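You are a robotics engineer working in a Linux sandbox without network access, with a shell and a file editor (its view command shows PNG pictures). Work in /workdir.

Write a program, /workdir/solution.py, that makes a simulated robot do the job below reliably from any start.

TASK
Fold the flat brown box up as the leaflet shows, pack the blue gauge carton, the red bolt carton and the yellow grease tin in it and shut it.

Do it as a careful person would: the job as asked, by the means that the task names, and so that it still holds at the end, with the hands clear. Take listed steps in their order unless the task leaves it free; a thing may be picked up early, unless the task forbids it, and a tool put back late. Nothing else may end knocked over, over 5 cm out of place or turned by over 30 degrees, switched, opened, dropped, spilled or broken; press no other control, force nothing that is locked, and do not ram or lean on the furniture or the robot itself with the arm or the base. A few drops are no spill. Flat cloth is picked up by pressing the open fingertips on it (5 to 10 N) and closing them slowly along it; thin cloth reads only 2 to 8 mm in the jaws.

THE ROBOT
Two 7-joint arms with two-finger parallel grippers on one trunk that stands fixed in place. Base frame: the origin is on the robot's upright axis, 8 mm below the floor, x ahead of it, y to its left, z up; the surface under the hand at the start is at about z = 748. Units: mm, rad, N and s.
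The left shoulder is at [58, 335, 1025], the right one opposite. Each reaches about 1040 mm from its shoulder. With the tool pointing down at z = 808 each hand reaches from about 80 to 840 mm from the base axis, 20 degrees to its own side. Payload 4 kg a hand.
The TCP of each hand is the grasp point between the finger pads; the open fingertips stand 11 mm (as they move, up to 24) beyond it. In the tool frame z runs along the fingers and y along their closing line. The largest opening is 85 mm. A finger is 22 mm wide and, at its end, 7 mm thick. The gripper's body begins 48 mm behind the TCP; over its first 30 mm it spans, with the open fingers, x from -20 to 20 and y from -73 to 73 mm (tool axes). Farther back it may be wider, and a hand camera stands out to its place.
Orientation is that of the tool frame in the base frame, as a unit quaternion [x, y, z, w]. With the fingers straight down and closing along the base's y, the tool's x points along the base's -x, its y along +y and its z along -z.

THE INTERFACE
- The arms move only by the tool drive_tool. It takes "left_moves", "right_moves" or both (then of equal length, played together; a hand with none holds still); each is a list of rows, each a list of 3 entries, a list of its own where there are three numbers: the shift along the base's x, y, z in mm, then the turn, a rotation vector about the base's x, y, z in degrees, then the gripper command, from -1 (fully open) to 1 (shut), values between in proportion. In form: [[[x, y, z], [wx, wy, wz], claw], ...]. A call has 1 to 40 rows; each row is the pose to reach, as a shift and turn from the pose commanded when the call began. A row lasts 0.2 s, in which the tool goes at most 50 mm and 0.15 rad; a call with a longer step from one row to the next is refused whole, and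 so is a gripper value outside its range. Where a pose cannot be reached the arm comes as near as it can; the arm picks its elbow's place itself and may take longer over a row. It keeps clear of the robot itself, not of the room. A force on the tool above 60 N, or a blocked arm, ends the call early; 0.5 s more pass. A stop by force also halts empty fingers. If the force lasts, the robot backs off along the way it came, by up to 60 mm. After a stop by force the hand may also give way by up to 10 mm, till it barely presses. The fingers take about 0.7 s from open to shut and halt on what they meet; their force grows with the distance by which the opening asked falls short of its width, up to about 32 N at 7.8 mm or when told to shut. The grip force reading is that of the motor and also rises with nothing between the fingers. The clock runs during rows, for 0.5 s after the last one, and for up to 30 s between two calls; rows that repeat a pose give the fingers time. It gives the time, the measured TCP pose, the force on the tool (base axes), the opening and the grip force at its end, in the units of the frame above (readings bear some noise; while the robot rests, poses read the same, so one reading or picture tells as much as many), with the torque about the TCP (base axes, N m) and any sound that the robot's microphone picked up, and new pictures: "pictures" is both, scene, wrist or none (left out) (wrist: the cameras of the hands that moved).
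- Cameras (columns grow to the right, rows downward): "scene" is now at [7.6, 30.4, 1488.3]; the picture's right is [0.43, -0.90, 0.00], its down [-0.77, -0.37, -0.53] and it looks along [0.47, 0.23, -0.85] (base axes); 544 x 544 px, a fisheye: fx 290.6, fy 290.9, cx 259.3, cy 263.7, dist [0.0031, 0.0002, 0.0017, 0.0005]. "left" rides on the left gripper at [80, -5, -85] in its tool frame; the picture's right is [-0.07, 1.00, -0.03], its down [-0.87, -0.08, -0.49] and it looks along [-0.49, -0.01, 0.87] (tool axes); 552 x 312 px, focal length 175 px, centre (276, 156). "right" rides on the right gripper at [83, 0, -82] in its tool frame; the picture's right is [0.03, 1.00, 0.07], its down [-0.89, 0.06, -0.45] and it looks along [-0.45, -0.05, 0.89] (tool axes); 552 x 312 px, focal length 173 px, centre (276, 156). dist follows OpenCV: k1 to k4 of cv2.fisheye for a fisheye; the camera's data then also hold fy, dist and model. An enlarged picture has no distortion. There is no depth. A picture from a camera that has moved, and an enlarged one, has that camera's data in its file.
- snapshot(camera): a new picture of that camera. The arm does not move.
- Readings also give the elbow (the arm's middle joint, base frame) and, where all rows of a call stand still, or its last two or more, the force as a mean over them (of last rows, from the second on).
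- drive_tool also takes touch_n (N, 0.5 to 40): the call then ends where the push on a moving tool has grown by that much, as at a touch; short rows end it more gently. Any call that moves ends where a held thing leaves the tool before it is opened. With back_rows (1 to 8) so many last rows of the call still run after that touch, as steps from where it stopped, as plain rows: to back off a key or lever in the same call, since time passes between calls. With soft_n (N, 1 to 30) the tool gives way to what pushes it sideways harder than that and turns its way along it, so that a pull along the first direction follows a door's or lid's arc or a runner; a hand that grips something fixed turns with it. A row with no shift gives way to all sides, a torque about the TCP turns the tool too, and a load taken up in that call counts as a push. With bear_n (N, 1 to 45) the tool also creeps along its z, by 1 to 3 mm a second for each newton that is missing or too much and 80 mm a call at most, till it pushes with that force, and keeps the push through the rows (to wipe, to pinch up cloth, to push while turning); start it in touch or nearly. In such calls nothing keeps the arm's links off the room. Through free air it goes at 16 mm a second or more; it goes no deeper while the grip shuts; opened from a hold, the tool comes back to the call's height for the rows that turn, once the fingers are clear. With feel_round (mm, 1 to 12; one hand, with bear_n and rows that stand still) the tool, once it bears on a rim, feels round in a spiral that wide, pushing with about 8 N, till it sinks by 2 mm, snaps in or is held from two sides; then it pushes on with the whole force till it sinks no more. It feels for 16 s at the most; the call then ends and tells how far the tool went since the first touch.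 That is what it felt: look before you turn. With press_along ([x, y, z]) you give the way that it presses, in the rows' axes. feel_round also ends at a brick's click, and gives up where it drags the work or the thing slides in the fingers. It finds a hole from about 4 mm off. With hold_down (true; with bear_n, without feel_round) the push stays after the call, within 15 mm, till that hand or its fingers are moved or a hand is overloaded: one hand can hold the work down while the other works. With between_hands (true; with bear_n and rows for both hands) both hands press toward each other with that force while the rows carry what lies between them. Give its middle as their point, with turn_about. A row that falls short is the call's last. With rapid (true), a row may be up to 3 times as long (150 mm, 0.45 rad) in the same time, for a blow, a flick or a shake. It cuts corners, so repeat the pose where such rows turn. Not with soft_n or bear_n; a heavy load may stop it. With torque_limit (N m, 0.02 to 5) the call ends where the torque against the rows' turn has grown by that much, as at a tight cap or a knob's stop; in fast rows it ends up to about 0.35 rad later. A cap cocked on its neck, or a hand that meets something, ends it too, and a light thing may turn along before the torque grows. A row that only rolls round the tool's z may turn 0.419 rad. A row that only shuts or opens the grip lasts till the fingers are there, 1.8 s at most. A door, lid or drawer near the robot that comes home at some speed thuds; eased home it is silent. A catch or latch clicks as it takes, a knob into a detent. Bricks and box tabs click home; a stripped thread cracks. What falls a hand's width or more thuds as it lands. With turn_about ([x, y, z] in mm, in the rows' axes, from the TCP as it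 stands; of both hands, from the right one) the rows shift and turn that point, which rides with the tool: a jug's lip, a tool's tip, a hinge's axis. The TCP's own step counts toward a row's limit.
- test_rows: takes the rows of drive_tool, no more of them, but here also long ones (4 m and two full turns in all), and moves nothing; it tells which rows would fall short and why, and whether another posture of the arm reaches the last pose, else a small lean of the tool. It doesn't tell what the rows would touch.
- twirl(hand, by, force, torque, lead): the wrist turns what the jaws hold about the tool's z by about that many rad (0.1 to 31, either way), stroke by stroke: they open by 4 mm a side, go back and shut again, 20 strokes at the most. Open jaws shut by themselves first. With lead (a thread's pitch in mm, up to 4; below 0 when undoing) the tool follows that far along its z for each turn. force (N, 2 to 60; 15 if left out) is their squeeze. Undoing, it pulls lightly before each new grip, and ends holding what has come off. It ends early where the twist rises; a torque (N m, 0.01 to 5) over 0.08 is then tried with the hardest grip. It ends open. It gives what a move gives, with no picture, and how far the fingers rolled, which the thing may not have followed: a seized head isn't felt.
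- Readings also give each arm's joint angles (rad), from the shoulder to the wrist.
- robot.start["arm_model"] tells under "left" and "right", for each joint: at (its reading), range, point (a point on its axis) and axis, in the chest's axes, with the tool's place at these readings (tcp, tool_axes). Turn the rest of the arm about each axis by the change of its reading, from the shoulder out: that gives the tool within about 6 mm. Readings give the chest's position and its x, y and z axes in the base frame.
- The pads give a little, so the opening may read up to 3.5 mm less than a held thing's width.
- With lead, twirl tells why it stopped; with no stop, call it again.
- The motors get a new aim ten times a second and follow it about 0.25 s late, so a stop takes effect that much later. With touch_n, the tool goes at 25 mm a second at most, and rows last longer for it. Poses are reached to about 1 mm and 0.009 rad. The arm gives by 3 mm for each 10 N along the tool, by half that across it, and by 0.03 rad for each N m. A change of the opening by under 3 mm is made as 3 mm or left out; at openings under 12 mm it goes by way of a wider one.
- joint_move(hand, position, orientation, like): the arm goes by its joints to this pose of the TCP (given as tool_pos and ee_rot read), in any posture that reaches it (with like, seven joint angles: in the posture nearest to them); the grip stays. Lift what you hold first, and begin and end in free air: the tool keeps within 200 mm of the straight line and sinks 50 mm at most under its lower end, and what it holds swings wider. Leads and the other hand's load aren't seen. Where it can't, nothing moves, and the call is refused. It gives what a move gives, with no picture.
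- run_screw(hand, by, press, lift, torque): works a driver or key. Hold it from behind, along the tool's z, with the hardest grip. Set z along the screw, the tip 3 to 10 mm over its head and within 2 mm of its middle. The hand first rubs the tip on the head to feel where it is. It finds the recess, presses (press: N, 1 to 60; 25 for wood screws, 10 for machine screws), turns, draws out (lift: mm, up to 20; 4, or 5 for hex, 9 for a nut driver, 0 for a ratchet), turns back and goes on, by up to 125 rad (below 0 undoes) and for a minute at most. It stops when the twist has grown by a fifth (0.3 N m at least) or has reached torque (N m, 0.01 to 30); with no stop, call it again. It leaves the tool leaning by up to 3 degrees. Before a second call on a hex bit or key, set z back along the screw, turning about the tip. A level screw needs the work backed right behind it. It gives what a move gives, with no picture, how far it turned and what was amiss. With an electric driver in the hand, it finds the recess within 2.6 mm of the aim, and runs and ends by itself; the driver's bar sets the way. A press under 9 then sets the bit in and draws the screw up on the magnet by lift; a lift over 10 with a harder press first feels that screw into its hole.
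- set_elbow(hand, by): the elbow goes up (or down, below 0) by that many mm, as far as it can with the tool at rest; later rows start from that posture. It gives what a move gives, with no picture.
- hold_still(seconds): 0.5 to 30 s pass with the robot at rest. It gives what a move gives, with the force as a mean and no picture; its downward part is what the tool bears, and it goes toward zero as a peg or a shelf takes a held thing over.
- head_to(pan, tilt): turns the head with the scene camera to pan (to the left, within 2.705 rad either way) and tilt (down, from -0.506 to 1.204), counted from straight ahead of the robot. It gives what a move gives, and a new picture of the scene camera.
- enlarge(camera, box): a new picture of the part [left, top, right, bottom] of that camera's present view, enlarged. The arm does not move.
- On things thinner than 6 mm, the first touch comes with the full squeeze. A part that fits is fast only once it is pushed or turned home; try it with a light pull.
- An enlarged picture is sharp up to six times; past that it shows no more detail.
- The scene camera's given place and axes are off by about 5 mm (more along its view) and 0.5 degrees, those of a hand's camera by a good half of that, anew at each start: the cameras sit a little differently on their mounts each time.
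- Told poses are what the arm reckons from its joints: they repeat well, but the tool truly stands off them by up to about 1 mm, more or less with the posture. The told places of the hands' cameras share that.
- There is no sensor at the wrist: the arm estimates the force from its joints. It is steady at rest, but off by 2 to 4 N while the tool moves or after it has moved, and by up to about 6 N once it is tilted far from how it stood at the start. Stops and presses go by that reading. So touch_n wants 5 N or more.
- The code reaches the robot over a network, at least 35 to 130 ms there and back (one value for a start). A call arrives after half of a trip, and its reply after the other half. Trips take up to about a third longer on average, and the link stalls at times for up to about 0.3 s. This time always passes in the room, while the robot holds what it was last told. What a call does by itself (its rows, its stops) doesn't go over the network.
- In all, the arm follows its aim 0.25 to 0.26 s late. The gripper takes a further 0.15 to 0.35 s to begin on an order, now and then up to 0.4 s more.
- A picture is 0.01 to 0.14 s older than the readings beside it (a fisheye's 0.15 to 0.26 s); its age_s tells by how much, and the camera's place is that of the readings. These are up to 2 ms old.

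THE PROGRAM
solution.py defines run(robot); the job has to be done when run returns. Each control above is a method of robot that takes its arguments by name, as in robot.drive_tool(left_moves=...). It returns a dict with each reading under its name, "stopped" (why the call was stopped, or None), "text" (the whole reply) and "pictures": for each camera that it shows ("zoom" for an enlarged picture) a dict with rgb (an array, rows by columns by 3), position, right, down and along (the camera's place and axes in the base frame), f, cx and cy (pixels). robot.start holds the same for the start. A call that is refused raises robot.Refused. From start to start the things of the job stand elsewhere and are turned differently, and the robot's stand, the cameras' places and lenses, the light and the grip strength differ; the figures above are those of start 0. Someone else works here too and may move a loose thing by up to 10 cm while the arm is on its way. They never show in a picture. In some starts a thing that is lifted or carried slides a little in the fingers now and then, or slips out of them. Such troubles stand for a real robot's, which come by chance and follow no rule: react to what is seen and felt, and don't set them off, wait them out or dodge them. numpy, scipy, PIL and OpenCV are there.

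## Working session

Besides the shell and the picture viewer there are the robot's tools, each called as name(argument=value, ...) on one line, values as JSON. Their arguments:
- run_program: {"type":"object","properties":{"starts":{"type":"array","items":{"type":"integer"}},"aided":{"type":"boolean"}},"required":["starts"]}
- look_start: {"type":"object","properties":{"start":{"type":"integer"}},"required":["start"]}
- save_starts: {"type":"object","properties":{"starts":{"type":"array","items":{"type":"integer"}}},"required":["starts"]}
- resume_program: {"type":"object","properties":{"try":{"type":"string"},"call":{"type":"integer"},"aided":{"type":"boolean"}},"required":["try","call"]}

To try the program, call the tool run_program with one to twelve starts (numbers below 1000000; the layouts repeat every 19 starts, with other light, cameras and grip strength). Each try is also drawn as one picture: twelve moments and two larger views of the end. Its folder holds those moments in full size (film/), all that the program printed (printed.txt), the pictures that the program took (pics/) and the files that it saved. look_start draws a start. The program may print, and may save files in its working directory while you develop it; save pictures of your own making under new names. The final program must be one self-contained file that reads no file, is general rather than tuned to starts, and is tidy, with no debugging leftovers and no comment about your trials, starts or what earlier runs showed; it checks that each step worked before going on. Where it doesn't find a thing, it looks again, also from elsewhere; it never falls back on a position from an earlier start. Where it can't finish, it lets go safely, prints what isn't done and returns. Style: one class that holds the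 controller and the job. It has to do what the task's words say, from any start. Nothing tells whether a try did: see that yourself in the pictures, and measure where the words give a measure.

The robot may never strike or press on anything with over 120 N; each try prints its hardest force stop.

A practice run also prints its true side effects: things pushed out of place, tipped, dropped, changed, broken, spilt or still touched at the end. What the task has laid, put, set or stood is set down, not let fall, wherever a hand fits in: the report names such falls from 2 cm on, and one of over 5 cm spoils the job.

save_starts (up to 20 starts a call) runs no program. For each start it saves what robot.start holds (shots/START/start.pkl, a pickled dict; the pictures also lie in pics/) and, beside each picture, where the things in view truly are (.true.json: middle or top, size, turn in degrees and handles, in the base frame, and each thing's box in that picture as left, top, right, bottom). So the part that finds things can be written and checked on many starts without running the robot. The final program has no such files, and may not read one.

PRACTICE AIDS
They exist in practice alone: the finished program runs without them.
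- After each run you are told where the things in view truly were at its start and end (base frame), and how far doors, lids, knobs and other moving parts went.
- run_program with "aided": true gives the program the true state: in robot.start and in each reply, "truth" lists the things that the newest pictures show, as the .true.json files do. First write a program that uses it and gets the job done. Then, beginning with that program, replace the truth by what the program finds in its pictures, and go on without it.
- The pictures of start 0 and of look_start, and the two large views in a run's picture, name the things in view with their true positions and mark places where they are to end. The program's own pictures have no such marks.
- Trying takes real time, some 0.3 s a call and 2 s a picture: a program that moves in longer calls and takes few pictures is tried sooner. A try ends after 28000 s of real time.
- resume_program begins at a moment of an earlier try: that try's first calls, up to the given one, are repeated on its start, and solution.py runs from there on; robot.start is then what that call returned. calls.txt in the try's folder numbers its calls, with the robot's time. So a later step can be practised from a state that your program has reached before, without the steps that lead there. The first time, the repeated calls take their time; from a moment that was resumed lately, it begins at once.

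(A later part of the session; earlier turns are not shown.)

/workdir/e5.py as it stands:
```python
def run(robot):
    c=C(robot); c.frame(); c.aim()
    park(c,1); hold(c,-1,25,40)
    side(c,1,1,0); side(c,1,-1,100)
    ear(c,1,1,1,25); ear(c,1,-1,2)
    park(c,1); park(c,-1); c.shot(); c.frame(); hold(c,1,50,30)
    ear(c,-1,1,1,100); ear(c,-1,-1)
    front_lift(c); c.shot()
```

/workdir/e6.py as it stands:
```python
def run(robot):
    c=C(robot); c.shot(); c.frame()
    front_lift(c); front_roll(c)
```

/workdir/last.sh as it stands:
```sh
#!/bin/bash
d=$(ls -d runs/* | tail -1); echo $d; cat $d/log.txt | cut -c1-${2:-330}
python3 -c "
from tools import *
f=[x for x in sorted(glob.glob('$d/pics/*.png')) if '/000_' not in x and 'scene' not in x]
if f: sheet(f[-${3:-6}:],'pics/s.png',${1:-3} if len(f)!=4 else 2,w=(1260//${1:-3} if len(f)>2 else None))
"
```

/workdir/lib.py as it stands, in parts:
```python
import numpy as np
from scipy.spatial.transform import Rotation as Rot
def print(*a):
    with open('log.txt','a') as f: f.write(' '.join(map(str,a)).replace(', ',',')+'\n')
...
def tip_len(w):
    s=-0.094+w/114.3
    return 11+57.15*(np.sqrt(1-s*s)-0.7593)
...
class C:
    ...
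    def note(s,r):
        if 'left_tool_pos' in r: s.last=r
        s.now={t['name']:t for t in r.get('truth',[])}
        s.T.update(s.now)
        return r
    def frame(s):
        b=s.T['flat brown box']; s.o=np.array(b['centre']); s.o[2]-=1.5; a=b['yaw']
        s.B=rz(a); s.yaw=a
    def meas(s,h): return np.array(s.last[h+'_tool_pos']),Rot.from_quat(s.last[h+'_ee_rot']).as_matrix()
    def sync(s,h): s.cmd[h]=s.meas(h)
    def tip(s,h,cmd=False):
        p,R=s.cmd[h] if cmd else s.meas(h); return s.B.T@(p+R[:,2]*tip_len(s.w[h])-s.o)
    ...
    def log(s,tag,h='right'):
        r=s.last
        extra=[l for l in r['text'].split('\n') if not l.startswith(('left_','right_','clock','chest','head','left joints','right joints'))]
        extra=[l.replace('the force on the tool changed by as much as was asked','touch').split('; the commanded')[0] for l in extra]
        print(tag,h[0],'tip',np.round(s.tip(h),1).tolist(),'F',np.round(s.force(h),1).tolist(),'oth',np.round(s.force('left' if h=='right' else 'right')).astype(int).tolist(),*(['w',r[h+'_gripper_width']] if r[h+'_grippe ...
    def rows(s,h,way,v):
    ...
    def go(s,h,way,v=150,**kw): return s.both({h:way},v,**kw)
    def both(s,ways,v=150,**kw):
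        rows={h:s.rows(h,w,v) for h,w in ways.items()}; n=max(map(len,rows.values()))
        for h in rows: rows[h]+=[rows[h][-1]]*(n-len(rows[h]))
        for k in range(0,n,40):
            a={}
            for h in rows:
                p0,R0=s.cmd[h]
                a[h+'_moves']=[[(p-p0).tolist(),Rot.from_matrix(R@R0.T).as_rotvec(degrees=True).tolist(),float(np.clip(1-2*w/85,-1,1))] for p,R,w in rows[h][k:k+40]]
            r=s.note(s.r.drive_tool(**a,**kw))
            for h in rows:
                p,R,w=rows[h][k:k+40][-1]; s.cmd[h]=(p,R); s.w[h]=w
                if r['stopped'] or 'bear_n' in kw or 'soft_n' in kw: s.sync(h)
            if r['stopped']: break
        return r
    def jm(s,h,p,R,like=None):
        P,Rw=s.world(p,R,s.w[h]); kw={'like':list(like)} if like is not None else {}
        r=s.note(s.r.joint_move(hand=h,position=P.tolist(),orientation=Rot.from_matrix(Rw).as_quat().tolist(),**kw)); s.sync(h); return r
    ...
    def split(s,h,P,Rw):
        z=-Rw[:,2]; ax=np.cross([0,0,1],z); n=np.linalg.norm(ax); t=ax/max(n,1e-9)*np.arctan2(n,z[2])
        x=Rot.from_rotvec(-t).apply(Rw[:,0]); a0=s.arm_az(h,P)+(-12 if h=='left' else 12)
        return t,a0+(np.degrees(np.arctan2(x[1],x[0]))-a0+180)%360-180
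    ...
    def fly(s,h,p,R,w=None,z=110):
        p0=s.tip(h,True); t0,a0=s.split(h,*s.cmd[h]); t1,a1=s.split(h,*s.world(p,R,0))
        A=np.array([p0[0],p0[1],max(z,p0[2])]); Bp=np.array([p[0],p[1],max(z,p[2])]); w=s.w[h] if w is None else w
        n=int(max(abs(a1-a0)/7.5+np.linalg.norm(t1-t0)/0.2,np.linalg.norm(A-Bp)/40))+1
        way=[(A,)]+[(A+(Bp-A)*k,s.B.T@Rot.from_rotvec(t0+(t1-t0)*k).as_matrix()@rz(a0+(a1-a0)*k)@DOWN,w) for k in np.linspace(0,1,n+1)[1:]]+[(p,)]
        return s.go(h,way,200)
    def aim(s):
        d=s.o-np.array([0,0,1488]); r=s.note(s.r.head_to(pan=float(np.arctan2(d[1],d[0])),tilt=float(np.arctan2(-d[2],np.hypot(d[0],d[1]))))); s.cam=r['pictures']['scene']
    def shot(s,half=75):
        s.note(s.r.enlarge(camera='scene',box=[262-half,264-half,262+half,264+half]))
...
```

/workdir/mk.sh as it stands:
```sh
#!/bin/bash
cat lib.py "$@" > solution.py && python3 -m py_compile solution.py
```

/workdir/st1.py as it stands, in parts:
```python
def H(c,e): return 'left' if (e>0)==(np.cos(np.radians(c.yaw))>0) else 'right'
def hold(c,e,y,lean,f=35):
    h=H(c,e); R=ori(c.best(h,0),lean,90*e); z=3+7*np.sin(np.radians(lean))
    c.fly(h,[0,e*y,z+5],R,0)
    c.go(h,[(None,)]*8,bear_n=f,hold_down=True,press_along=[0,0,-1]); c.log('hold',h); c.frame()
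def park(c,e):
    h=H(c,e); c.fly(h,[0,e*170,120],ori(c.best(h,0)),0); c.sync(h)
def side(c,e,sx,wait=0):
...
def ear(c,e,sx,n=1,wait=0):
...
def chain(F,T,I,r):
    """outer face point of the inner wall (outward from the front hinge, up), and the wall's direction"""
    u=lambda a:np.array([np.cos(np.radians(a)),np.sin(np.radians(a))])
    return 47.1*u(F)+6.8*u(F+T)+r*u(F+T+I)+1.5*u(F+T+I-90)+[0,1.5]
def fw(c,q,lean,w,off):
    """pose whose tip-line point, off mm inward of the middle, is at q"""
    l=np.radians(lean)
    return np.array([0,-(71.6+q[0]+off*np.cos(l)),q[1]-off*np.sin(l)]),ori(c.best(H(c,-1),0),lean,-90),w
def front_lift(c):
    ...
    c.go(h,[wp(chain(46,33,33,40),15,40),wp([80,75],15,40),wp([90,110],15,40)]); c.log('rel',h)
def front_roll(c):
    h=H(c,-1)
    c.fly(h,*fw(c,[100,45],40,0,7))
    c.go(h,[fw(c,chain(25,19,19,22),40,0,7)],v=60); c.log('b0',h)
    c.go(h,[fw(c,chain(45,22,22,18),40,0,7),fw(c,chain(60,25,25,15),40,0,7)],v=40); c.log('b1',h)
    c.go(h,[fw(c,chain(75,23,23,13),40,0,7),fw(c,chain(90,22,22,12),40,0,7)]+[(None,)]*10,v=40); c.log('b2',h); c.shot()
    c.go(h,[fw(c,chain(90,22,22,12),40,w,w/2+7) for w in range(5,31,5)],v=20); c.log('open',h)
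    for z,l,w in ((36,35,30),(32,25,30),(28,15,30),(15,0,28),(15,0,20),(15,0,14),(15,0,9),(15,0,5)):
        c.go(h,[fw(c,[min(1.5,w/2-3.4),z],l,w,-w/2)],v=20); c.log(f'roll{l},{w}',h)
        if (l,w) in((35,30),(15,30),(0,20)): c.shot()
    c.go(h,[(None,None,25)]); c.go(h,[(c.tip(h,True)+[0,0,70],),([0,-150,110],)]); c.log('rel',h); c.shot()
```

View /workdir/pics/s.png

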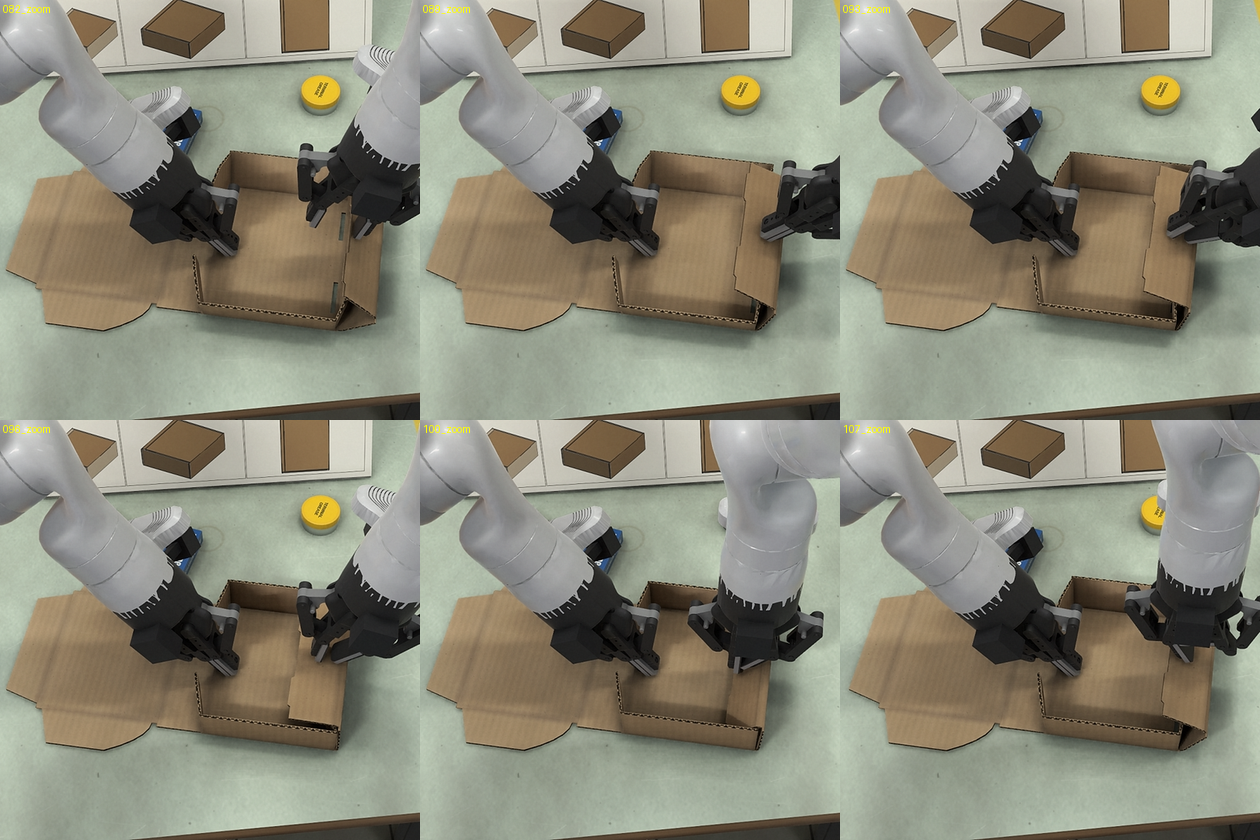

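View /workdir/start0/pics/000_scene.png

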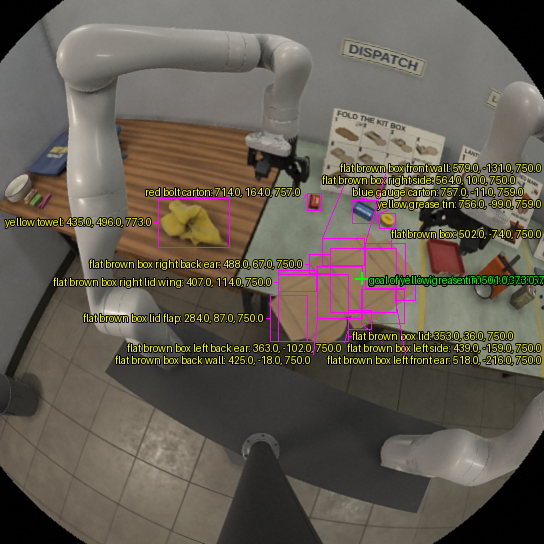

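```bash
cd /workdir && tail -15 runs/015_start5/calls.txt | cut -c1-400; grep -rh "the commanded" runs/*/printed.txt runs/*/log.txt | head -3 | cut -c1-900
```

```text
65 185.6 s drive_tool
66 187.3 s drive_tool
67 187.3 s enlarge
68 189.4 s drive_tool
69 191.1 s drive_tool
70 191.1 s enlarge
71 194.0 s drive_tool
72 196.4 s drive_tool
73 196.4 s enlarge
74 197.6 s drive_tool
75 198.4 s drive_tool
76 204.0 s drive_tool
77 206.8 s drive_tool
78 207.6 s drive_tool
79 207.7 s enlarge
touch r tip [0.2, -209.8, -0.8] F [0.3, 0.6, 2.2] w 0.0  box=[443, 21, 737],-5,0 right joints allow a turn about the tool's z of: [2.269, -4.887] stopped in row 10 (right hand): the force on the tool changed by as much as was asked; the commanded pose now lies on the row's line, a
stopped in row 10 (right hand): the force on the tool changed by as much as was asked; the commanded pose now lies on the row's line, as far along as the tool got
touch r tip [0.2, -260.0, -0.2] F [1.6, 1.1, 2.0] w 85.3  box=[443, 21, 737],-5,0 right joints allow a turn about the tool's z of: [2.443, -4.712] stopped in row 10 (right hand): the force on the tool changed by as much as was asked; the commanded pose now lies on the row's line, a
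```

```bash
cd /workdir && python3 - <<'E'
s=open('lib.py').read()
old=s[s.index("        for k in range(0,n,40):"):s.index("    def jm(")]
new='''        k=0
        while k<n:
            a={}
            for h in rows:
                p0,R0=s.cmd[h]
                a[h+'_moves']=[[(p-p0).tolist(),Rot.from_matrix(R@R0.T).as_rotvec(degrees=True).tolist(),float(np.clip(1-2*w/85,-1,1))] for p,R,w in rows[h][k:k+40]]
            r=s.note(s.r.drive_tool(**a,**kw))
            if 'sound' in r['text'] or 'click' in r['text']: print('SND',[l for l in r['text'].split('\\n') if 'sound' in l or 'click' in l],[k_ for k_ in r if 'sound' in k_])
            if r['stopped'] and 'left the tool' in r['stopped']:
                print('STOP',r['stopped'])
                j=k+int(re.search(r'row (\\d+)',r['text']).group(1))-1
                for h in rows: s.sync(h); s.w[h]=rows[h][j][2]
                rest={h:[(s.B.T@(p+R[:,2]*tip_len(w)-s.o),s.B.T@R,w) for p,R,w in rows[h][j:]] for h in rows}
                return s.both(rest,v*1.01,**kw)
            for h in rows:
                p,R,w=rows[h][k:k+40][-1]; s.cmd[h]=(p,R); s.w[h]=w
                if r['stopped'] or 'bear_n' in kw or 'soft_n' in kw: s.sync(h)
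            if r['stopped']: break
            k+=40
        return r
'''
s=s.replace(old,new).replace("import numpy as np","import re\nimport numpy as np")
open('lib.py','w').write(s)
s=open('st1.py').read()
s=s[:s.index('def front_roll')]+'''def front_roll(c):
    h=H(c,-1); w=56
    inner=lambda q: fw(c,q,30,w,w/2+7)
    c.fly(h,*inner([100,45]))
    c.go(h,[inner(chain(25,19,19,22)),inner(chain(45,22,22,18)),inner(chain(60,25,25,15))],v=40); c.log('b1',h)
    c.go(h,[inner([0,61]),inner([-25,60])],v=40); c.log('b2',h); c.shot()
    for o,z,l,w in ((12,29,30,50),(1.5,30,28,45),(1.5,30,20,42),(1.5,28,10,38),(1.5,24,0,32),(1.5,16,0,22),(1.5,14,0,14),(1.1,14,0,9),(-.9,14,0,5)):
        c.go(h,[fw(c,[o,z],l,w,-w/2)],v=20); c.log(f'roll{l},{w}',h)
        if w in(45,32,5): c.shot()
    c.go(h,[(None,None,25)]); c.go(h,[(c.tip(h,True)+[0,0,70],),([0,-150,110],)]); c.log('rel',h); c.shot()
'''
open('st1.py','w').write(s)
E
./mk.sh st1.py e6.py
```

```text
(no output)
```

resume_program(try="012_start5", call=47, aided=true)

```text
start 5: the program ran to its end; ended at 199 s after 34 calls; force stops 0; side effects: kit box is still touched; picture: runs/016_start5/film.png
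truly, at the start (base frame, mm): flat brown box middle [443.0, 21.0, 737.0], turned -5.0 degrees; blue gauge carton middle [602.0, 150.0, 745.0], turned 166.0 degrees; flat brown box inside top [443.0, 22.0, 738.0], turned -5.0 degrees; red bolt carton middle [627.0, 244.0, 746.0], turned -40.0 degrees; yellow grease tin middle [667.0, -22.0, 746.0], turned 161.0 degrees; flat brown box lid flap middle [466.0, 290.0, 737.0], turned to 0.0 degrees (shut 90.0, open 0.0); flat brown box right lid wing middle [553.0, 200.0, 737.0], turned to 0.0 degrees (shut 90.0, open 0.0); flat brown box lid middle [459.0, 205.0, 737.0], turned to -0.0 degrees (shut 90.0, open 0.0); flat brown box wall top middle [433.0, -101.0, 737.0], turned to -0.0 degrees (shut 90.0, open 0.0); flat brown box front wall middle [435.0, -74.0, 737.0], turned to -0.0 degrees (shut 90.0, open 0.0); flat brown box inner wall middle [431.0, -128.0, 737.0], turned to 0.0 degrees (shut 90.0, open 0.0); flat brown box right front ear middle [540.0, -85.0, 737.0], turned to -0.0 degrees (shut 90.0, open 0.0); flat brown box right back ear middle [556.0, 106.0, 737.0], turned to 0.0 degrees (shut 90.0, open 0.0); flat brown box left lid wing middle [364.0, 216.0, 737.0], turned to 0.0 degrees (shut 90.0, open 0.0); flat brown box back wall middle [451.0, 116.0, 737.0], turned to -0.0 degrees (shut 90.0, open 0.0); flat brown box left front ear middle [330.0, -68.0, 737.0], turned to -0.0 degrees (shut 90.0, open 0.0)
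truly, at the end (base frame, mm): flat brown box middle [446.0, 20.0, 737.0], turned -6.0 degrees; blue gauge carton middle [604.0, 149.0, 745.0], turned 165.0 degrees; flat brown box inside top [447.0, 22.0, 738.0], turned -6.0 degrees; yellow grease tin middle [667.0, -22.0, 746.0], turned 161.0 degrees; flat brown box back wall middle [455.0, 115.0, 737.0], turned to 0.3 degrees (shut 90.0, open 0.0); flat brown box left back ear middle [392.0, 102.0, 765.0], turned to 73.5 degrees (shut 90.0, open 0.0); flat brown box right back ear middle [519.0, 87.0, 768.0], turned to 78.6 degrees (shut 90.0, open 0.0); flat brown box inner wall middle [437.0, -73.0, 805.0], turned to 17.0 degrees (shut 90.0, open 0.0); flat brown box wall top middle [437.0, -78.0, 779.0], turned to 32.3 degrees (shut 90.0, open 0.0); flat brown box left side middle [360.0, 29.0, 760.0], turned to 77.1 degrees (shut 90.0, open 0.0); flat brown box right side middle [536.0, 12.0, 759.0], turned to 68.3 degrees (shut 90.0, open 0.0); flat brown box lid middle [464.0, 205.0, 737.0], turned to -0.3 degrees (shut 90.0, open 0.0); flat brown box front wall middle [438.0, -65.0, 756.0], turned to 54.8 degrees (shut 90.0, open 0.0); flat brown box right front ear middle [502.0, -58.0, 769.0], turned to 80.7 degrees (shut 90.0, open 0.0); flat brown box left front ear middle [381.0, -48.0, 766.0], turned to 78.7 degrees (shut 90.0, open 0.0); flat brown box left lid wing middle [370.0, 217.0, 737.0], turned to 0.0 degrees (shut 90.0, open 0.0)
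truly, parts that move: flat brown box lid flap turns from 90 (shut) to 0 (open) degrees: 0 at the start, 0 to 0 on the way, 0 at the end; flat brown box right lid wing turns from 90 (shut) to 0 (open) degrees: 0 at the start, 0 to 0 on the way, 0 at the end; flat brown box lid turns from 90 (shut) to 0 (open) degrees: -0 at the start, -0.3 to -0 on the way, -0.3 at the end; flat brown box wall top turns from 90 (shut) to 0 (open) degrees: -0 at the start, -0 to 61.5 on the way, 32.3 at the end; flat brown box front wall turns from 90 (shut) to 0 (open) degrees: -0 at the start, -0 to 97.4 on the way, 54.8 at the end; flat brown box inner wall turns from 90 (shut) to 0 (open) degrees: 0 at the start, 0 to 34.9 on the way, 17 at the end; flat brown box right front ear turns from 90 (shut) to 0 (open) degrees: -0 at the start, -0 to 128.4 on the way, 80.7 at the end; flat brown box right back ear turns from 90 (shut) to 0 (open) degrees: 0 at the start, 0 to 78.6 on the way, 78.6 at the end
```

```bash
cd /workdir && ./last.sh 3 400 | tail -n +9
```

```text
rel r tip [-0.1,-142.7,115.3] F [-0.4,0.2,-0.2] oth [0,1,34] w 40.0 LFe=71 F=17 T=30 I=16 
b1 r tip [0.2,-122.2,46.7] F [1.1,-2.0,1.0] oth [0,1,34] w 56.0 Ls=75 LFe=72 F=44 T=47 I=22 
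b2 r tip [0.4,-77.6,43.4] F [0.9,-1.9,3.5] oth [0,1,34] w 57.1 Ls=73 LFe=81 RFe=88 F=59 T=62 I=29 
STOP stopped in row 4 (right hand): the held thing left the tool; the commanded pose is now the measured one
roll30,50 r tip [0.1,-61.6,42.6] F [0.6,-1.6,3.9] oth [0,1,34] w 51.6 Ls=74 LFe=99 RFe=105 F=87 T=43 I=20 
roll28,45 r tip [0.3,-54.3,40.8] F [1.5,-4.2,4.1] oth [0,1,34] w 45.5 Ls=76 Rs=69 LFe=108 RFe=114 F=94 T=40 I=19 
roll20,42 r tip [0.4,-54.3,37.9] F [-0.2,-3.6,4.6] oth [0,1,33] w 42.0 Ls=74 Rs=71 LFe=120 RFe=118 F=96 T=42 I=18 
STOP stopped in row 2 (right hand): the held thing left the tool; the commanded pose is now the measured one
roll10,38 r tip [0.2,-55.2,34.6] F [-2.5,-5.1,12.1] oth [0,1,35] w 38.3 Ls=72 LFe=121 RFe=120 F=97 
roll0,32 r tip [0.2,-57.8,31.8] F [-3.1,-8.3,20.1] oth [1,1,34] w 33.9 Ls=74 Rs=74 LFe=126 RFe=126 T=43 I=29 
roll0,22 r tip [0.6,-59.6,31.0] F [-6.4,-6.9,32.9] oth [1,1,33] w 31.6 Ls=75 Rs=75 LFe=127 RFe=127 T=44 I=31 
roll0,14 r tip [0.7,-59.8,30.4] F [-5.6,-1.1,33.4] oth [1,1,33] w 31.6 Ls=76 Rs=76 LFe=128 RFe=128 T=47 I=28 
roll0,9 r tip [0.8,-60.0,30.1] F [-6.3,1.5,32.3] oth [1,1,34] w 31.6 T=48 I=26 
roll0,5 r tip [0.9,-60.1,30.0] F [-6.2,1.6,32.1] oth [1,1,33] w 31.6 T=50 I=25 
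STOP stopped in row 3 (right hand): the held thing left the tool; the commanded pose is now the measured one
rel r tip [-0.5,-151.1,110.4] F [0.4,0.6,-0.1] oth [1,2,34] w 31.6 Ls=77 Rs=68 LFe=79 RFe=81 F=55 T=32 I=17 
```

View /workdir/pics/s.png

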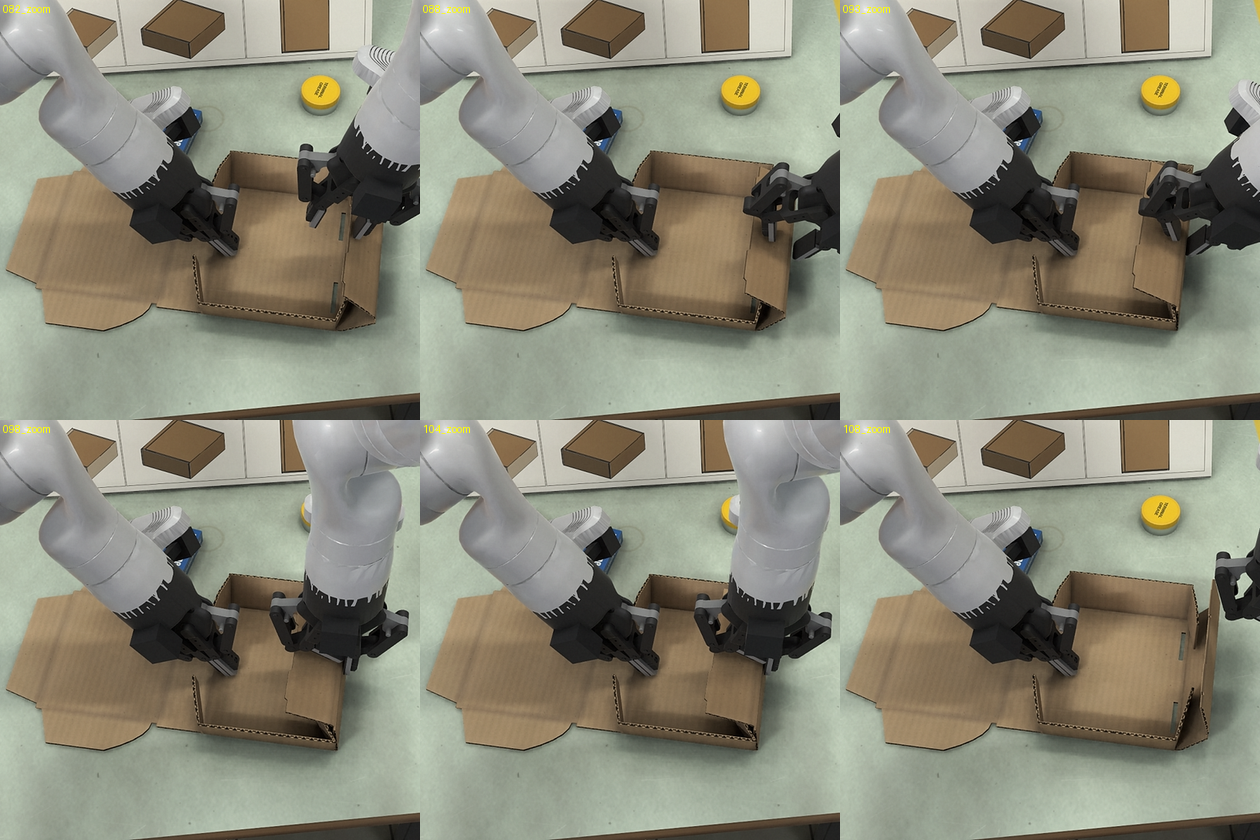

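```bash
cd /workdir && cat runs/012_start5/log.txt | cut -c1-170 | head -32; cat runs/012_start5/calls.txt | head -48 | tr '\n' ';'
```

```text
hold r tip [0.2,-25.0,5.0] F [-2.2,-8.9,36.0] oth [1,0,1] box=[444,21,737],-5,0 
touch l tip [91.8,29.7,1.9] F [0.1,-0.4,1.1] oth [-2,-8,36] w 85.3  stopped in row 7 (left hand): touch
push l tip [84.5,31.3,1.8] F [10.2,-1.7,0.3] oth [-2,-8,36] w 85.5 box=[443,22,737],-4,0 
lift l tip [81.0,31.8,18.0] F [8.1,0.7,-1.8] oth [-2,-8,36] w 85.5 Rs=20 
lift l tip [62.0,31.9,48.5] F [5.9,1.8,1.6] oth [-2,-7,36] w 85.3 Rs=58 
over l tip [14.1,30.4,35.7] F [2.5,1.3,5.1] oth [-2,-7,35] w 86.1 Rs=135 RFe=-1 RBe=-1 
rel l tip [63.3,30.7,83.7] F [-0.1,-1.5,0.6] oth [-2,-7,35] w 85.3 Rs=68 
touch l tip [-92.6,29.8,1.9] F [1.5,-0.4,1.7] oth [-2,-7,35] w 85.3  stopped in row 7 (left hand): touch
push l tip [-84.4,30.5,1.5] F [-10.2,-0.6,5.6] oth [-2,-6,35] w 85.5  
lift l tip [-80.2,32.0,16.0] F [-8.8,-1.0,-0.4] oth [0,-4,33] w 85.3 Ls=18 box=[445,23,737],-5,0 
lift l tip [-62.2,31.7,47.3] F [-5.9,0.5,3.7] oth [0,-5,35] w 85.3 Ls=57 
over l tip [-11.8,31.2,35.5] F [-2.2,0.3,8.7] oth [0,-4,35] w 86.1 Ls=136 LFe=-4 LBe=-4 
rel l tip [-63.3,30.8,84.1] F [0.4,-0.6,1.4] oth [0,-4,34] w 85.3 Ls=81 LFe=-1 LBe=-1 
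ear l tip [47.9,45.0,24.5] F [-0.3,0.9,3.0] oth [0,-4,35] Rs=67 RBe=136 
rel l tip [57.7,101.2,80.0] F [-0.3,-0.3,1.4] oth [0,-3,35] Rs=66 RBe=79 
ear l tip [-46.5,45.2,23.9] F [0.8,0.9,1.9] oth [0,-3,34] Ls=80 LBe=140 
ear l tip [-46.0,45.1,24.1] F [0.3,0.5,0.6] oth [0,-3,34] Ls=77 LBe=138 
rel l tip [-55.6,101.4,80.2] F [0.1,-1.5,0.7] oth [0,-3,34] Ls=76 LBe=74 box=[445,24,737],-5,0 
hold l tip [0.0,49.5,2.2] F [-2.7,3.9,34.5] oth [0,1,1] box=[444,21,737],-5,0 
ear r tip [47.0,-44.4,24.4] F [-0.4,-0.9,0.2] oth [-1,2,35] Rs=68 RFe=136 box=[445,20,737],-5,0 
rel r tip [57.3,-100.5,79.3] F [0.4,0.2,0.7] oth [-1,1,35] Rs=67 RFe=81 
ear r tip [-47.2,-45.0,23.5] F [0.0,1.0,1.5] oth [-1,1,34] Ls=80 LFe=139 
rel r tip [-56.7,-101.2,79.9] F [-0.7,0.6,0.5] oth [-1,1,35] Ls=78 LFe=71 
touch r tip [0.1,-134.3,3.3] F [0.1,0.4,1.0] oth [0,1,34] w 85.3 box=[446,20,737],-5,0 stopped in row 6 (right hand): touch
push r tip [0.4,-122.9,3.4] F [0.6,-1.8,2.4] oth [0,1,34] w 85.3  
lift r tip [0.3,-119.3,30.5] F [-0.4,1.0,-0.3] oth [0,0,34] w 85.3  
lift r tip [0.4,-108.0,53.9] F [-0.5,0.5,0.3] oth [0,1,34] w 85.3  
lift r tip [-0.0,-90.5,73.5] F [-0.1,0.6,-0.1] oth [0,0,34] w 85.3  
lift r tip [0.4,-68.7,85.4] F [0.1,1.1,0.4] oth [0,0,34] w 85.3  
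lift r tip [0.4,-45.1,89.4] F [0.8,-0.1,1.1] oth [0,0,34] w 85.3 box=[446,19,737],-6,0 
rel r tip [0.4,-139.9,112.5] F [0.7,0.8,0.8] oth [0,0,34] w 85.3  
1 1.4 s head_to;2 7.2 s drive_tool;3 14.6 s drive_tool;4 16.7 s drive_tool;5 20.6 s drive_tool;6 22.7 s drive_tool;7 24.0 s drive_tool;8 25.8 s drive_tool;9 28.3 s drive_tool;10 31.1 s drive_tool;11 33.4 s drive_tool;12 35.5 s drive_tool;13 37.4 s drive_tool;14 38.7 s drive_tool;15 40.5 s drive_tool;16 43.0 s drive_tool;17 51.6 s drive_tool;18 60.1 s drive_tool;19 66.8 s drive_tool;20 69.1 s drive_tool;21 72.8 s drive_tool;22 81.4 s drive_tool;23 82.3 s drive_tool;24 83.8 s drive_tool;25 85.5 s drive_tool;26 88.4 s drive_tool;27 92.3 s drive_tool;28 93.9 s drive_tool;29 96.2 s drive_tool;30 97.8 s drive_tool;31 98.8 s drive_tool;32 100.4 s drive_tool;33 103.6 s drive_tool;34 103.6 s enlarge;35 105.8 s drive_tool;36 107.9 s drive_tool;37 109.8 s drive_tool;38 118.4 s drive_tool;39 126.9 s drive_tool;40 134.9 s drive_tool;41 136.4 s drive_tool;42 138.1 s drive_tool;43 140.2 s drive_tool;44 144.2 s drive_tool;45 145.7 s drive_tool;46 146.6 s drive_tool;47 151.3 s drive_tool;48 153.1 s drive_tool;
```

```bash
cd /workdir && python3 - <<'E'
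s=open('st1.py').read()
s=s[:s.index('def front_roll')]+'''def front_roll(c):
    h=H(c,-1); L=40
    inner=lambda q,w: fw(c,q,L,w,w/2+7)
    c.fly(h,*inner([100,47],35))
    c.go(h,[inner(chain(25,19,19,22),35),inner(chain(45,22,22,20),50),inner([12,66],50)],v=40); c.log('b1',h)
    c.go(h,[fw(c,[40,28],L,50,-25),fw(c,[25,30],L,50,-25)],v=40); c.log('b2',h); c.shot()
    for o,z,l,w in ((12,36,40,50),(3,38,40,50),(3,37,30,45),(3,35,20,42),(3,32,10,39),(3,26,0,33),(2,17,0,22),(1.5,14,0,14),(1.1,14,0,9),(-.9,14,0,5)):
        c.go(h,[fw(c,[o,z],l,w,-w/2)],v=20); c.log(f'roll{l},{w}',h)
        if w in(45,33,5): c.shot()
    c.go(h,[(None,None,25)]); c.go(h,[(c.tip(h,True)+[0,0,70],),([0,-150,110],)]); c.log('rel',h); c.shot()
'''
open('st1.py','w').write(s)
open('e5.py','w').write('''def run(robot):
    c=C(robot); c.frame(); c.aim()
    park(c,1); hold(c,-1,25,40)
    side(c,1,1,75); side(c,1,-1,75)
    ear(c,1,1,1,25); ear(c,1,-1,1,25)
    park(c,1); park(c,-1); c.shot(); c.frame(); hold(c,1,50,30)
    ear(c,-1,1,1,25); ear(c,-1,-1,1,25)
    front_lift(c); c.shot(); front_roll(c)
''')
E
sed -i "s/print('STOP',r\['stopped'\])/pass/" lib.py; ./mk.sh st1.py e5.py
```

```text
(no output)
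```

run_program(starts=[5], aided=true)

```text
start 5: the program ran to its end; ended at 194 s after 79 calls; force stops 0; side effects: kit box is still touched; picture: runs/017_start5/film.png
truly, at the start (base frame, mm): flat brown box middle [443.0, 21.0, 737.0], turned -5.0 degrees; blue gauge carton middle [602.0, 150.0, 745.0], turned 166.0 degrees; flat brown box inside top [443.0, 22.0, 738.0], turned -5.0 degrees; red bolt carton middle [627.0, 244.0, 746.0], turned -40.0 degrees; yellow grease tin middle [667.0, -22.0, 746.0], turned 161.0 degrees; flat brown box lid flap middle [466.0, 290.0, 737.0], turned to 0.0 degrees (shut 90.0, open 0.0); flat brown box right lid wing middle [553.0, 200.0, 737.0], turned to 0.0 degrees (shut 90.0, open 0.0); flat brown box lid middle [459.0, 205.0, 737.0], turned to -0.0 degrees (shut 90.0, open 0.0); flat brown box wall top middle [433.0, -101.0, 737.0], turned to -0.0 degrees (shut 90.0, open 0.0); flat brown box front wall middle [435.0, -74.0, 737.0], turned to -0.0 degrees (shut 90.0, open 0.0); flat brown box inner wall middle [431.0, -128.0, 737.0], turned to 0.0 degrees (shut 90.0, open 0.0); flat brown box right front ear middle [540.0, -85.0, 737.0], turned to -0.0 degrees (shut 90.0, open 0.0); flat brown box right back ear middle [556.0, 106.0, 737.0], turned to 0.0 degrees (shut 90.0, open 0.0); flat brown box left lid wing middle [364.0, 216.0, 737.0], turned to 0.0 degrees (shut 90.0, open 0.0); flat brown box back wall middle [451.0, 116.0, 737.0], turned to -0.0 degrees (shut 90.0, open 0.0); flat brown box left front ear middle [330.0, -68.0, 737.0], turned to -0.0 degrees (shut 90.0, open 0.0)
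truly, at the end (base frame, mm): flat brown box middle [446.0, 20.0, 737.0], turned -5.0 degrees; blue gauge carton middle [604.0, 149.0, 745.0], turned 165.0 degrees; flat brown box inside top [446.0, 22.0, 738.0], turned -5.0 degrees; red bolt carton middle [627.0, 244.0, 746.0], turned -40.0 degrees; yellow grease tin middle [667.0, -22.0, 746.0], turned 161.0 degrees; flat brown box back wall middle [455.0, 115.0, 737.0], turned to 0.0 degrees (shut 90.0, open 0.0); flat brown box left back ear middle [397.0, 98.0, 761.0], turned to 80.8 degrees (shut 90.0, open 0.0); flat brown box right back ear middle [509.0, 87.0, 761.0], turned to 80.8 degrees (shut 90.0, open 0.0); flat brown box left side middle [364.0, 28.0, 761.0], turned to 88.2 degrees (shut 90.0, open 0.0); flat brown box right side middle [528.0, 12.0, 761.0], turned to 88.3 degrees (shut 90.0, open 0.0); flat brown box wall top middle [440.0, -48.0, 785.0], turned to 69.9 degrees (shut 90.0, open 0.0); flat brown box lid middle [464.0, 205.0, 737.0], turned to -0.0 degrees (shut 90.0, open 0.0); flat brown box inner wall middle [440.0, -44.0, 763.0], turned to 107.0 degrees (shut 90.0, open 0.0); flat brown box front wall middle [439.0, -51.0, 761.0], turned to 89.6 degrees (shut 90.0, open 0.0); flat brown box left front ear middle [387.0, -43.0, 761.0], turned to 89.7 degrees (shut 90.0, open 0.0); flat brown box right front ear middle [492.0, -53.0, 761.0], turned to 89.7 degrees (shut 90.0, open 0.0)
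truly, parts that move: flat brown box lid flap turns from 90 (shut) to 0 (open) degrees: 0 at the start, 0 to 0 on the way, 0 at the end; flat brown box right lid wing turns from 90 (shut) to 0 (open) degrees: 0 at the start, 0 to 0 on the way, 0 at the end; flat brown box lid turns from 90 (shut) to 0 (open) degrees: -0 at the start, -0 to -0 on the way, -0 at the end; flat brown box wall top turns from 90 (shut) to 0 (open) degrees: -0 at the start, -0 to 97.8 on the way, 69.9 at the end; flat brown box front wall turns from 90 (shut) to 0 (open) degrees: -0 at the start, -0 to 89.6 on the way, 89.6 at the end; flat brown box inner wall turns from 90 (shut) to 0 (open) degrees: 0 at the start, 0 to 107 on the way, 107 at the end; flat brown box right front ear turns from 90 (shut) to 0 (open) degrees: -0 at the start, -2.5 to 138.7 on the way, 89.7 at the end; flat brown box right back ear turns from 90 (shut) to 0 (open) degrees: 0 at the start, -2.5 to 139.3 on the way, 80.8 at the end
```

```bash
cd /workdir && ./last.sh 3 400 | grep -v '^touch\|^push\|^lift\|^over\|^ear'
```

```text
runs/017_start5
hold r tip [0.2,-25.0,5.0] F [-2.2,-8.9,36.0] oth [1,0,1] box=[444,21,737],-5,0 
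rel l tip [63.8,30.4,83.2] F [0.4,-0.9,-0.2] oth [-2,-6,35] w 85.3 Rs=81 RFe=-1 RBe=-1 
rel l tip [-63.7,30.7,83.8] F [-0.2,-0.8,1.8] oth [-1,-3,35] w 85.3 Ls=81 LFe=-1 LBe=-1 
rel l tip [57.8,100.7,79.7] F [0.5,0.7,1.7] oth [0,-3,35] Rs=77 RBe=81 
rel l tip [-56.2,101.4,80.4] F [-0.3,-1.0,1.4] oth [0,-3,35] Ls=78 LBe=81 box=[445,24,737],-5,0 
hold l tip [0.0,49.8,2.3] F [-4.8,4.6,34.1] oth [0,1,0] box=[444,22,737],-5,0 
rel r tip [56.8,-100.0,79.5] F [0.6,1.2,0.9] oth [-3,3,35] Rs=78 RFe=80 
rel r tip [-57.6,-100.0,80.0] F [-0.5,-0.0,0.6] oth [-3,2,35] Ls=78 LFe=82 
rel r tip [0.2,-135.8,22.3] F [-1.3,1.2,0.2] oth [-2,3,35] w 84.7 F=1 T=6 I=11 
curl r tip [1.3,-56.1,71.2] F [-0.3,-1.7,3.1] oth [-2,3,35] w 40.0 F=39 T=67 
rel r tip [0.2,-142.5,115.3] F [-0.1,0.1,0.5] oth [-2,2,34] w 40.0 F=16 T=32 I=14 
b1 r tip [1.0,-108.7,45.5] F [1.2,-2.6,0.0] oth [-2,2,35] w 50.8 F=45 T=57 I=22 box=[446,20,737],-5,0 
b2 r tip [1.2,-77.8,46.4] F [1.7,-2.8,1.9] oth [-2,2,35] w 50.8 Ls=77 Rs=77 LFe=85 RFe=86 F=72 T=58 I=23 
roll40,50 r tip [1.2,-65.1,51.9] F [0.3,-2.5,1.3] oth [-2,2,34] w 50.8 LFe=93 RFe=94 F=85 T=46 I=20 
roll40,50 r tip [1.4,-56.4,54.5] F [1.1,-1.5,2.0] oth [-2,2,34] w 50.8 Ls=78 LFe=97 RFe=98 F=88 T=44 I=19 
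roll30,45 r tip [1.3,-54.7,49.7] F [2.5,-1.8,3.3] oth [-1,2,34] w 44.7 Ls=80 Rs=80 LFe=101 RFe=102 F=89 T=52 I=25 
roll20,42 r tip [1.2,-53.8,43.9] F [1.3,1.0,4.1] oth [-1,2,34] w 42.0 Ls=84 Rs=84 RFe=101 F=88 T=63 I=29 
roll10,39 r tip [1.4,-54.4,36.9] F [-0.3,0.9,5.2] oth [-1,2,34] w 39.1 Ls=87 Rs=87 LFe=92 RFe=92 T=76 I=33 
roll0,33 r tip [1.4,-58.0,28.2] F [0.6,-0.2,5.3] oth [-1,2,34] w 31.3 Ls=90 Rs=90 LFe=91 RFe=91 F=89 T=97 I=34 
roll0,22 r tip [1.5,-61.7,22.5] F [-0.1,0.4,9.9] oth [-1,2,34] w 22.3 LFe=90 RFe=90 F=90 T=98 I=54 
roll0,14 r tip [1.6,-64.0,20.5] F [1.0,1.2,12.4] oth [-1,2,34] w 18.3 F=89 T=91 I=70 
roll0,9 r tip [1.8,-65.1,20.6] F [-1.2,0.4,11.1] oth [-1,2,34] w 15.9 T=82 I=84 
roll0,5 r tip [1.8,-65.3,20.6] F [-0.1,0.2,11.1] oth [-1,1,34] w 15.7 Rs=89 T=80 I=88 
rel r tip [0.8,-150.8,109.7] F [-0.7,0.5,0.0] oth [-2,2,35] w 24.9 Ls=88 Rs=88 F=90 T=70 I=107 
```

View /workdir/pics/s.png

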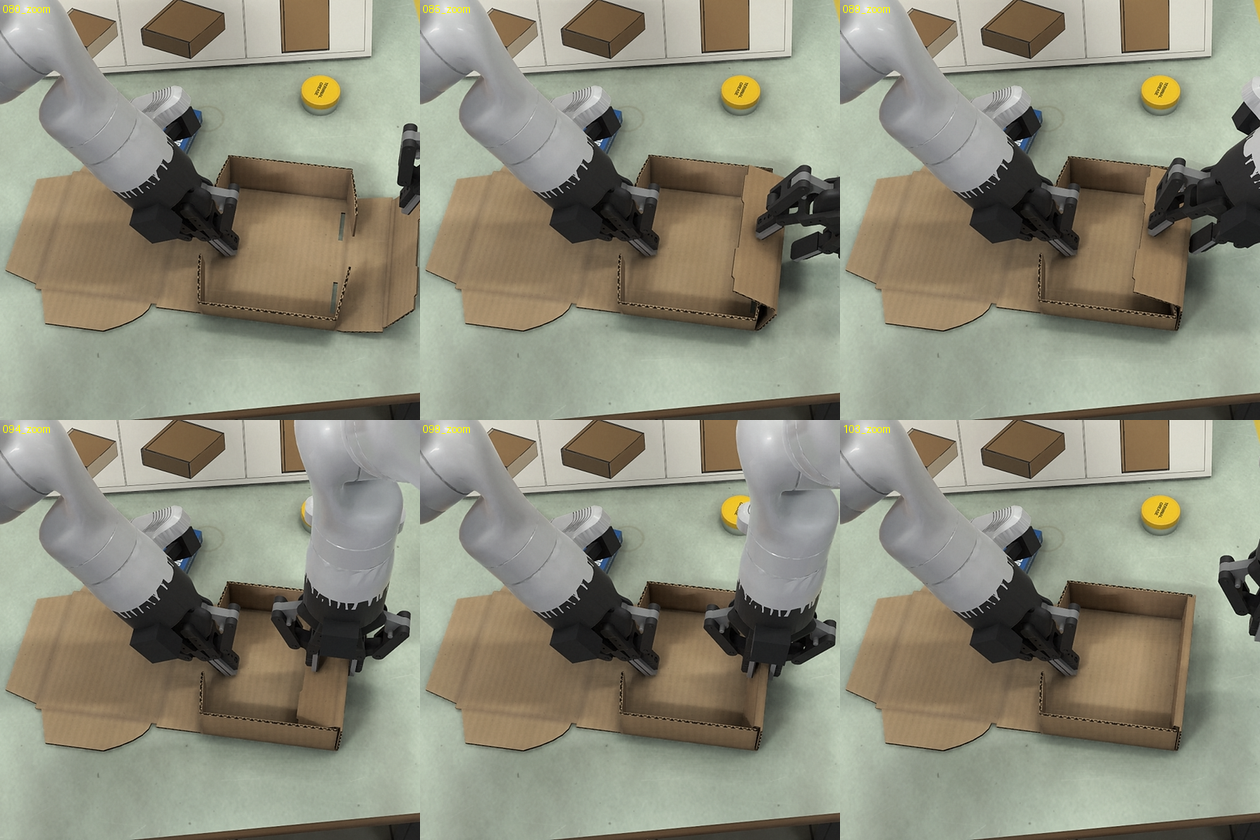

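```bash
cd /workdir && python3 - <<'E'
s=open('lib.py').read()
a=s.index("            if 'sound' in r['text']"); b=s.index("            if r['stopped'] and 'left the tool'")
s=s[:a]+s[b:]
s=s.replace("        s.T.update(s.now)\n","""        s.T.update(s.now)
        x=[l for l in r['text'].split('\\n') if l and not l.startswith(('left','right','clock','chest','head','stopped in','picture'))]
        if x: print('TXT',x[0][:200],[k for k in r if not k.startswith(('left','right','clock','chest','head','stopped','picture','text','truth'))])
""")
open('lib.py','w').write(s)
open('e7.py','w').write('''def run(robot):
    c=C(robot); c.shot(); c.frame(); h='right'
    c.note(robot.enlarge(camera='scene',box=[280,240,340,300]))
    for x in (0,44,-44):
        p,R,w=fw(c,[-4,14],0,25,0); p[0]=x
        c.fly(h,p,R,w,z=70)
        c.go(h,[(None,None,0)]); c.go(h,[(None,)]*3); c.log('pinch',h)
        c.go(h,[(p-[0,0,4],)],v=10); c.log('down',h)
        c.go(h,[(None,None,25)]); c.log('open',h)
    c.go(h,[(c.tip(h,True)+[0,0,70],),([0,-150,110],)]); c.log('rel',h)
    c.note(robot.enlarge(camera='scene',box=[280,240,340,300]))
''')
E
./mk.sh st1.py e7.py
```

```text
(no output)
```

resume_program(try="017_start5", call=79, aided=true)

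```text
start 5: the program ran to its end; ended at 218 s after 19 calls; force stops 0; side effects: kit box is still touched; picture: runs/018_start5/film.png
truly, at the start (base frame, mm): flat brown box middle [443.0, 21.0, 737.0], turned -5.0 degrees; blue gauge carton middle [602.0, 150.0, 745.0], turned 166.0 degrees; flat brown box inside top [443.0, 22.0, 738.0], turned -5.0 degrees; red bolt carton middle [627.0, 244.0, 746.0], turned -40.0 degrees; yellow grease tin middle [667.0, -22.0, 746.0], turned 161.0 degrees; flat brown box lid flap middle [466.0, 290.0, 737.0], turned to 0.0 degrees (shut 90.0, open 0.0); flat brown box right lid wing middle [553.0, 200.0, 737.0], turned to 0.0 degrees (shut 90.0, open 0.0); flat brown box lid middle [459.0, 205.0, 737.0], turned to -0.0 degrees (shut 90.0, open 0.0); flat brown box wall top middle [433.0, -101.0, 737.0], turned to -0.0 degrees (shut 90.0, open 0.0); flat brown box front wall middle [435.0, -74.0, 737.0], turned to -0.0 degrees (shut 90.0, open 0.0); flat brown box inner wall middle [431.0, -128.0, 737.0], turned to 0.0 degrees (shut 90.0, open 0.0); flat brown box right front ear middle [540.0, -85.0, 737.0], turned to -0.0 degrees (shut 90.0, open 0.0); flat brown box right back ear middle [556.0, 106.0, 737.0], turned to 0.0 degrees (shut 90.0, open 0.0); flat brown box left lid wing middle [364.0, 216.0, 737.0], turned to 0.0 degrees (shut 90.0, open 0.0); flat brown box back wall middle [451.0, 116.0, 737.0], turned to -0.0 degrees (shut 90.0, open 0.0); flat brown box left front ear middle [330.0, -68.0, 737.0], turned to -0.0 degrees (shut 90.0, open 0.0)
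truly, at the end (base frame, mm): flat brown box middle [447.0, 19.0, 737.0], turned -5.0 degrees; blue gauge carton middle [605.0, 149.0, 745.0], turned 164.0 degrees; flat brown box inside top [447.0, 21.0, 738.0], turned -5.0 degrees; red bolt carton middle [627.0, 244.0, 746.0], turned -40.0 degrees; yellow grease tin middle [667.0, -22.0, 746.0], turned 161.0 degrees; flat brown box back wall middle [456.0, 114.0, 737.0], turned to 0.0 degrees (shut 90.0, open 0.0); flat brown box left back ear middle [398.0, 96.0, 761.0], turned to 80.8 degrees (shut 90.0, open 0.0); flat brown box right back ear middle [509.0, 86.0, 761.0], turned to 80.8 degrees (shut 90.0, open 0.0); flat brown box left side middle [365.0, 27.0, 761.0], turned to 88.5 degrees (shut 90.0, open 0.0); flat brown box right side middle [528.0, 11.0, 761.0], turned to 88.5 degrees (shut 90.0, open 0.0); flat brown box wall top middle [440.0, -49.0, 785.0], turned to 75.0 degrees (shut 90.0, open 0.0); flat brown box lid middle [464.0, 203.0, 737.0], turned to -0.0 degrees (shut 90.0, open 0.0); flat brown box inner wall middle [441.0, -46.0, 762.0], turned to 103.9 degrees (shut 90.0, open 0.0); flat brown box front wall middle [440.0, -53.0, 761.0], turned to 89.6 degrees (shut 90.0, open 0.0); flat brown box left front ear middle [388.0, -44.0, 761.0], turned to 89.6 degrees (shut 90.0, open 0.0); flat brown box right front ear middle [493.0, -54.0, 761.0], turned to 89.6 degrees (shut 90.0, open 0.0)
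truly, parts that move: flat brown box lid flap turns from 90 (shut) to 0 (open) degrees: 0 at the start, 0 to 0 on the way, 0 at the end; flat brown box right lid wing turns from 90 (shut) to 0 (open) degrees: 0 at the start, 0 to 0 on the way, 0 at the end; flat brown box lid turns from 90 (shut) to 0 (open) degrees: -0 at the start, -0 to -0 on the way, -0 at the end; flat brown box wall top turns from 90 (shut) to 0 (open) degrees: -0 at the start, -0 to 97.8 on the way, 75 at the end; flat brown box front wall turns from 90 (shut) to 0 (open) degrees: -0 at the start, -0 to 90.2 on the way, 89.6 at the end; flat brown box inner wall turns from 90 (shut) to 0 (open) degrees: 0 at the start, 0 to 108.7 on the way, 103.9 at the end; flat brown box right front ear turns from 90 (shut) to 0 (open) degrees: -0 at the start, -2.5 to 138.7 on the way, 89.6 at the end; flat brown box right back ear turns from 90 (shut) to 0 (open) degrees: 0 at the start, -2.5 to 139.3 on the way, 80.8 at the end
```

```bash
cd /workdir && ./last.sh 2 400 2
```

```text
runs/018_start5
TXT 3.41 times; it has an f,cx and cy of its own ['3.41 times; it has an f,cx and cy of its own','arm_model']
TXT 3.41 times; it has an f,cx and cy of its own ['3.41 times; it has an f,cx and cy of its own']
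TXT 6.66 times; it has an f,cx and cy of its own ['6.66 times; it has an f,cx and cy of its own']
pinch r tip [0.6,-68.6,14.0] F [-3.1,-2.5,-0.7] oth [-1,1,34] w 9.3 Ls=88 Rs=88 LFe=90 RFe=90 LBe=81 RBe=81 F=90 T=72 I=109 box=[446,20,737],-5,0 
down r tip [0.7,-68.6,14.0] F [-4.4,-5.3,5.9] oth [-1,1,34] w 9.3  
open r tip [-0.1,-66.8,10.5] F [-0.7,-0.1,0.1] oth [-1,1,34] w 24.9 T=73 I=106 
pinch r tip [44.4,-69.2,13.9] F [-2.9,-1.4,0.8] oth [-1,0,33] w 9.3 T=74 I=107 box=[447,20,737],-5,0 
down r tip [44.6,-69.0,13.7] F [-0.2,-2.4,9.1] oth [-1,1,35] w 9.3  
open r tip [44.2,-67.5,10.2] F [-1.4,1.0,0.3] oth [0,0,34] w 24.9 I=105 box=[447,19,737],-5,0 
pinch r tip [-44.0,-68.8,13.7] F [-2.1,-1.9,0.5] oth [0,0,33] w 9.3 Ls=89 Rs=89 I=106 
down r tip [-43.9,-68.8,13.6] F [-4.3,-3.9,8.7] oth [0,0,33] w 9.3  
open r tip [-44.1,-67.4,9.6] F [0.0,0.7,0.6] oth [0,-1,34] w 24.9 Ls=88 Rs=88 T=75 I=104 
rel r tip [0.1,-149.6,109.9] F [-0.3,0.9,0.3] oth [0,-1,34] w 24.9  
TXT 6.66 times; it has an f,cx and cy of its own ['6.66 times; it has an f,cx and cy of its own']
```

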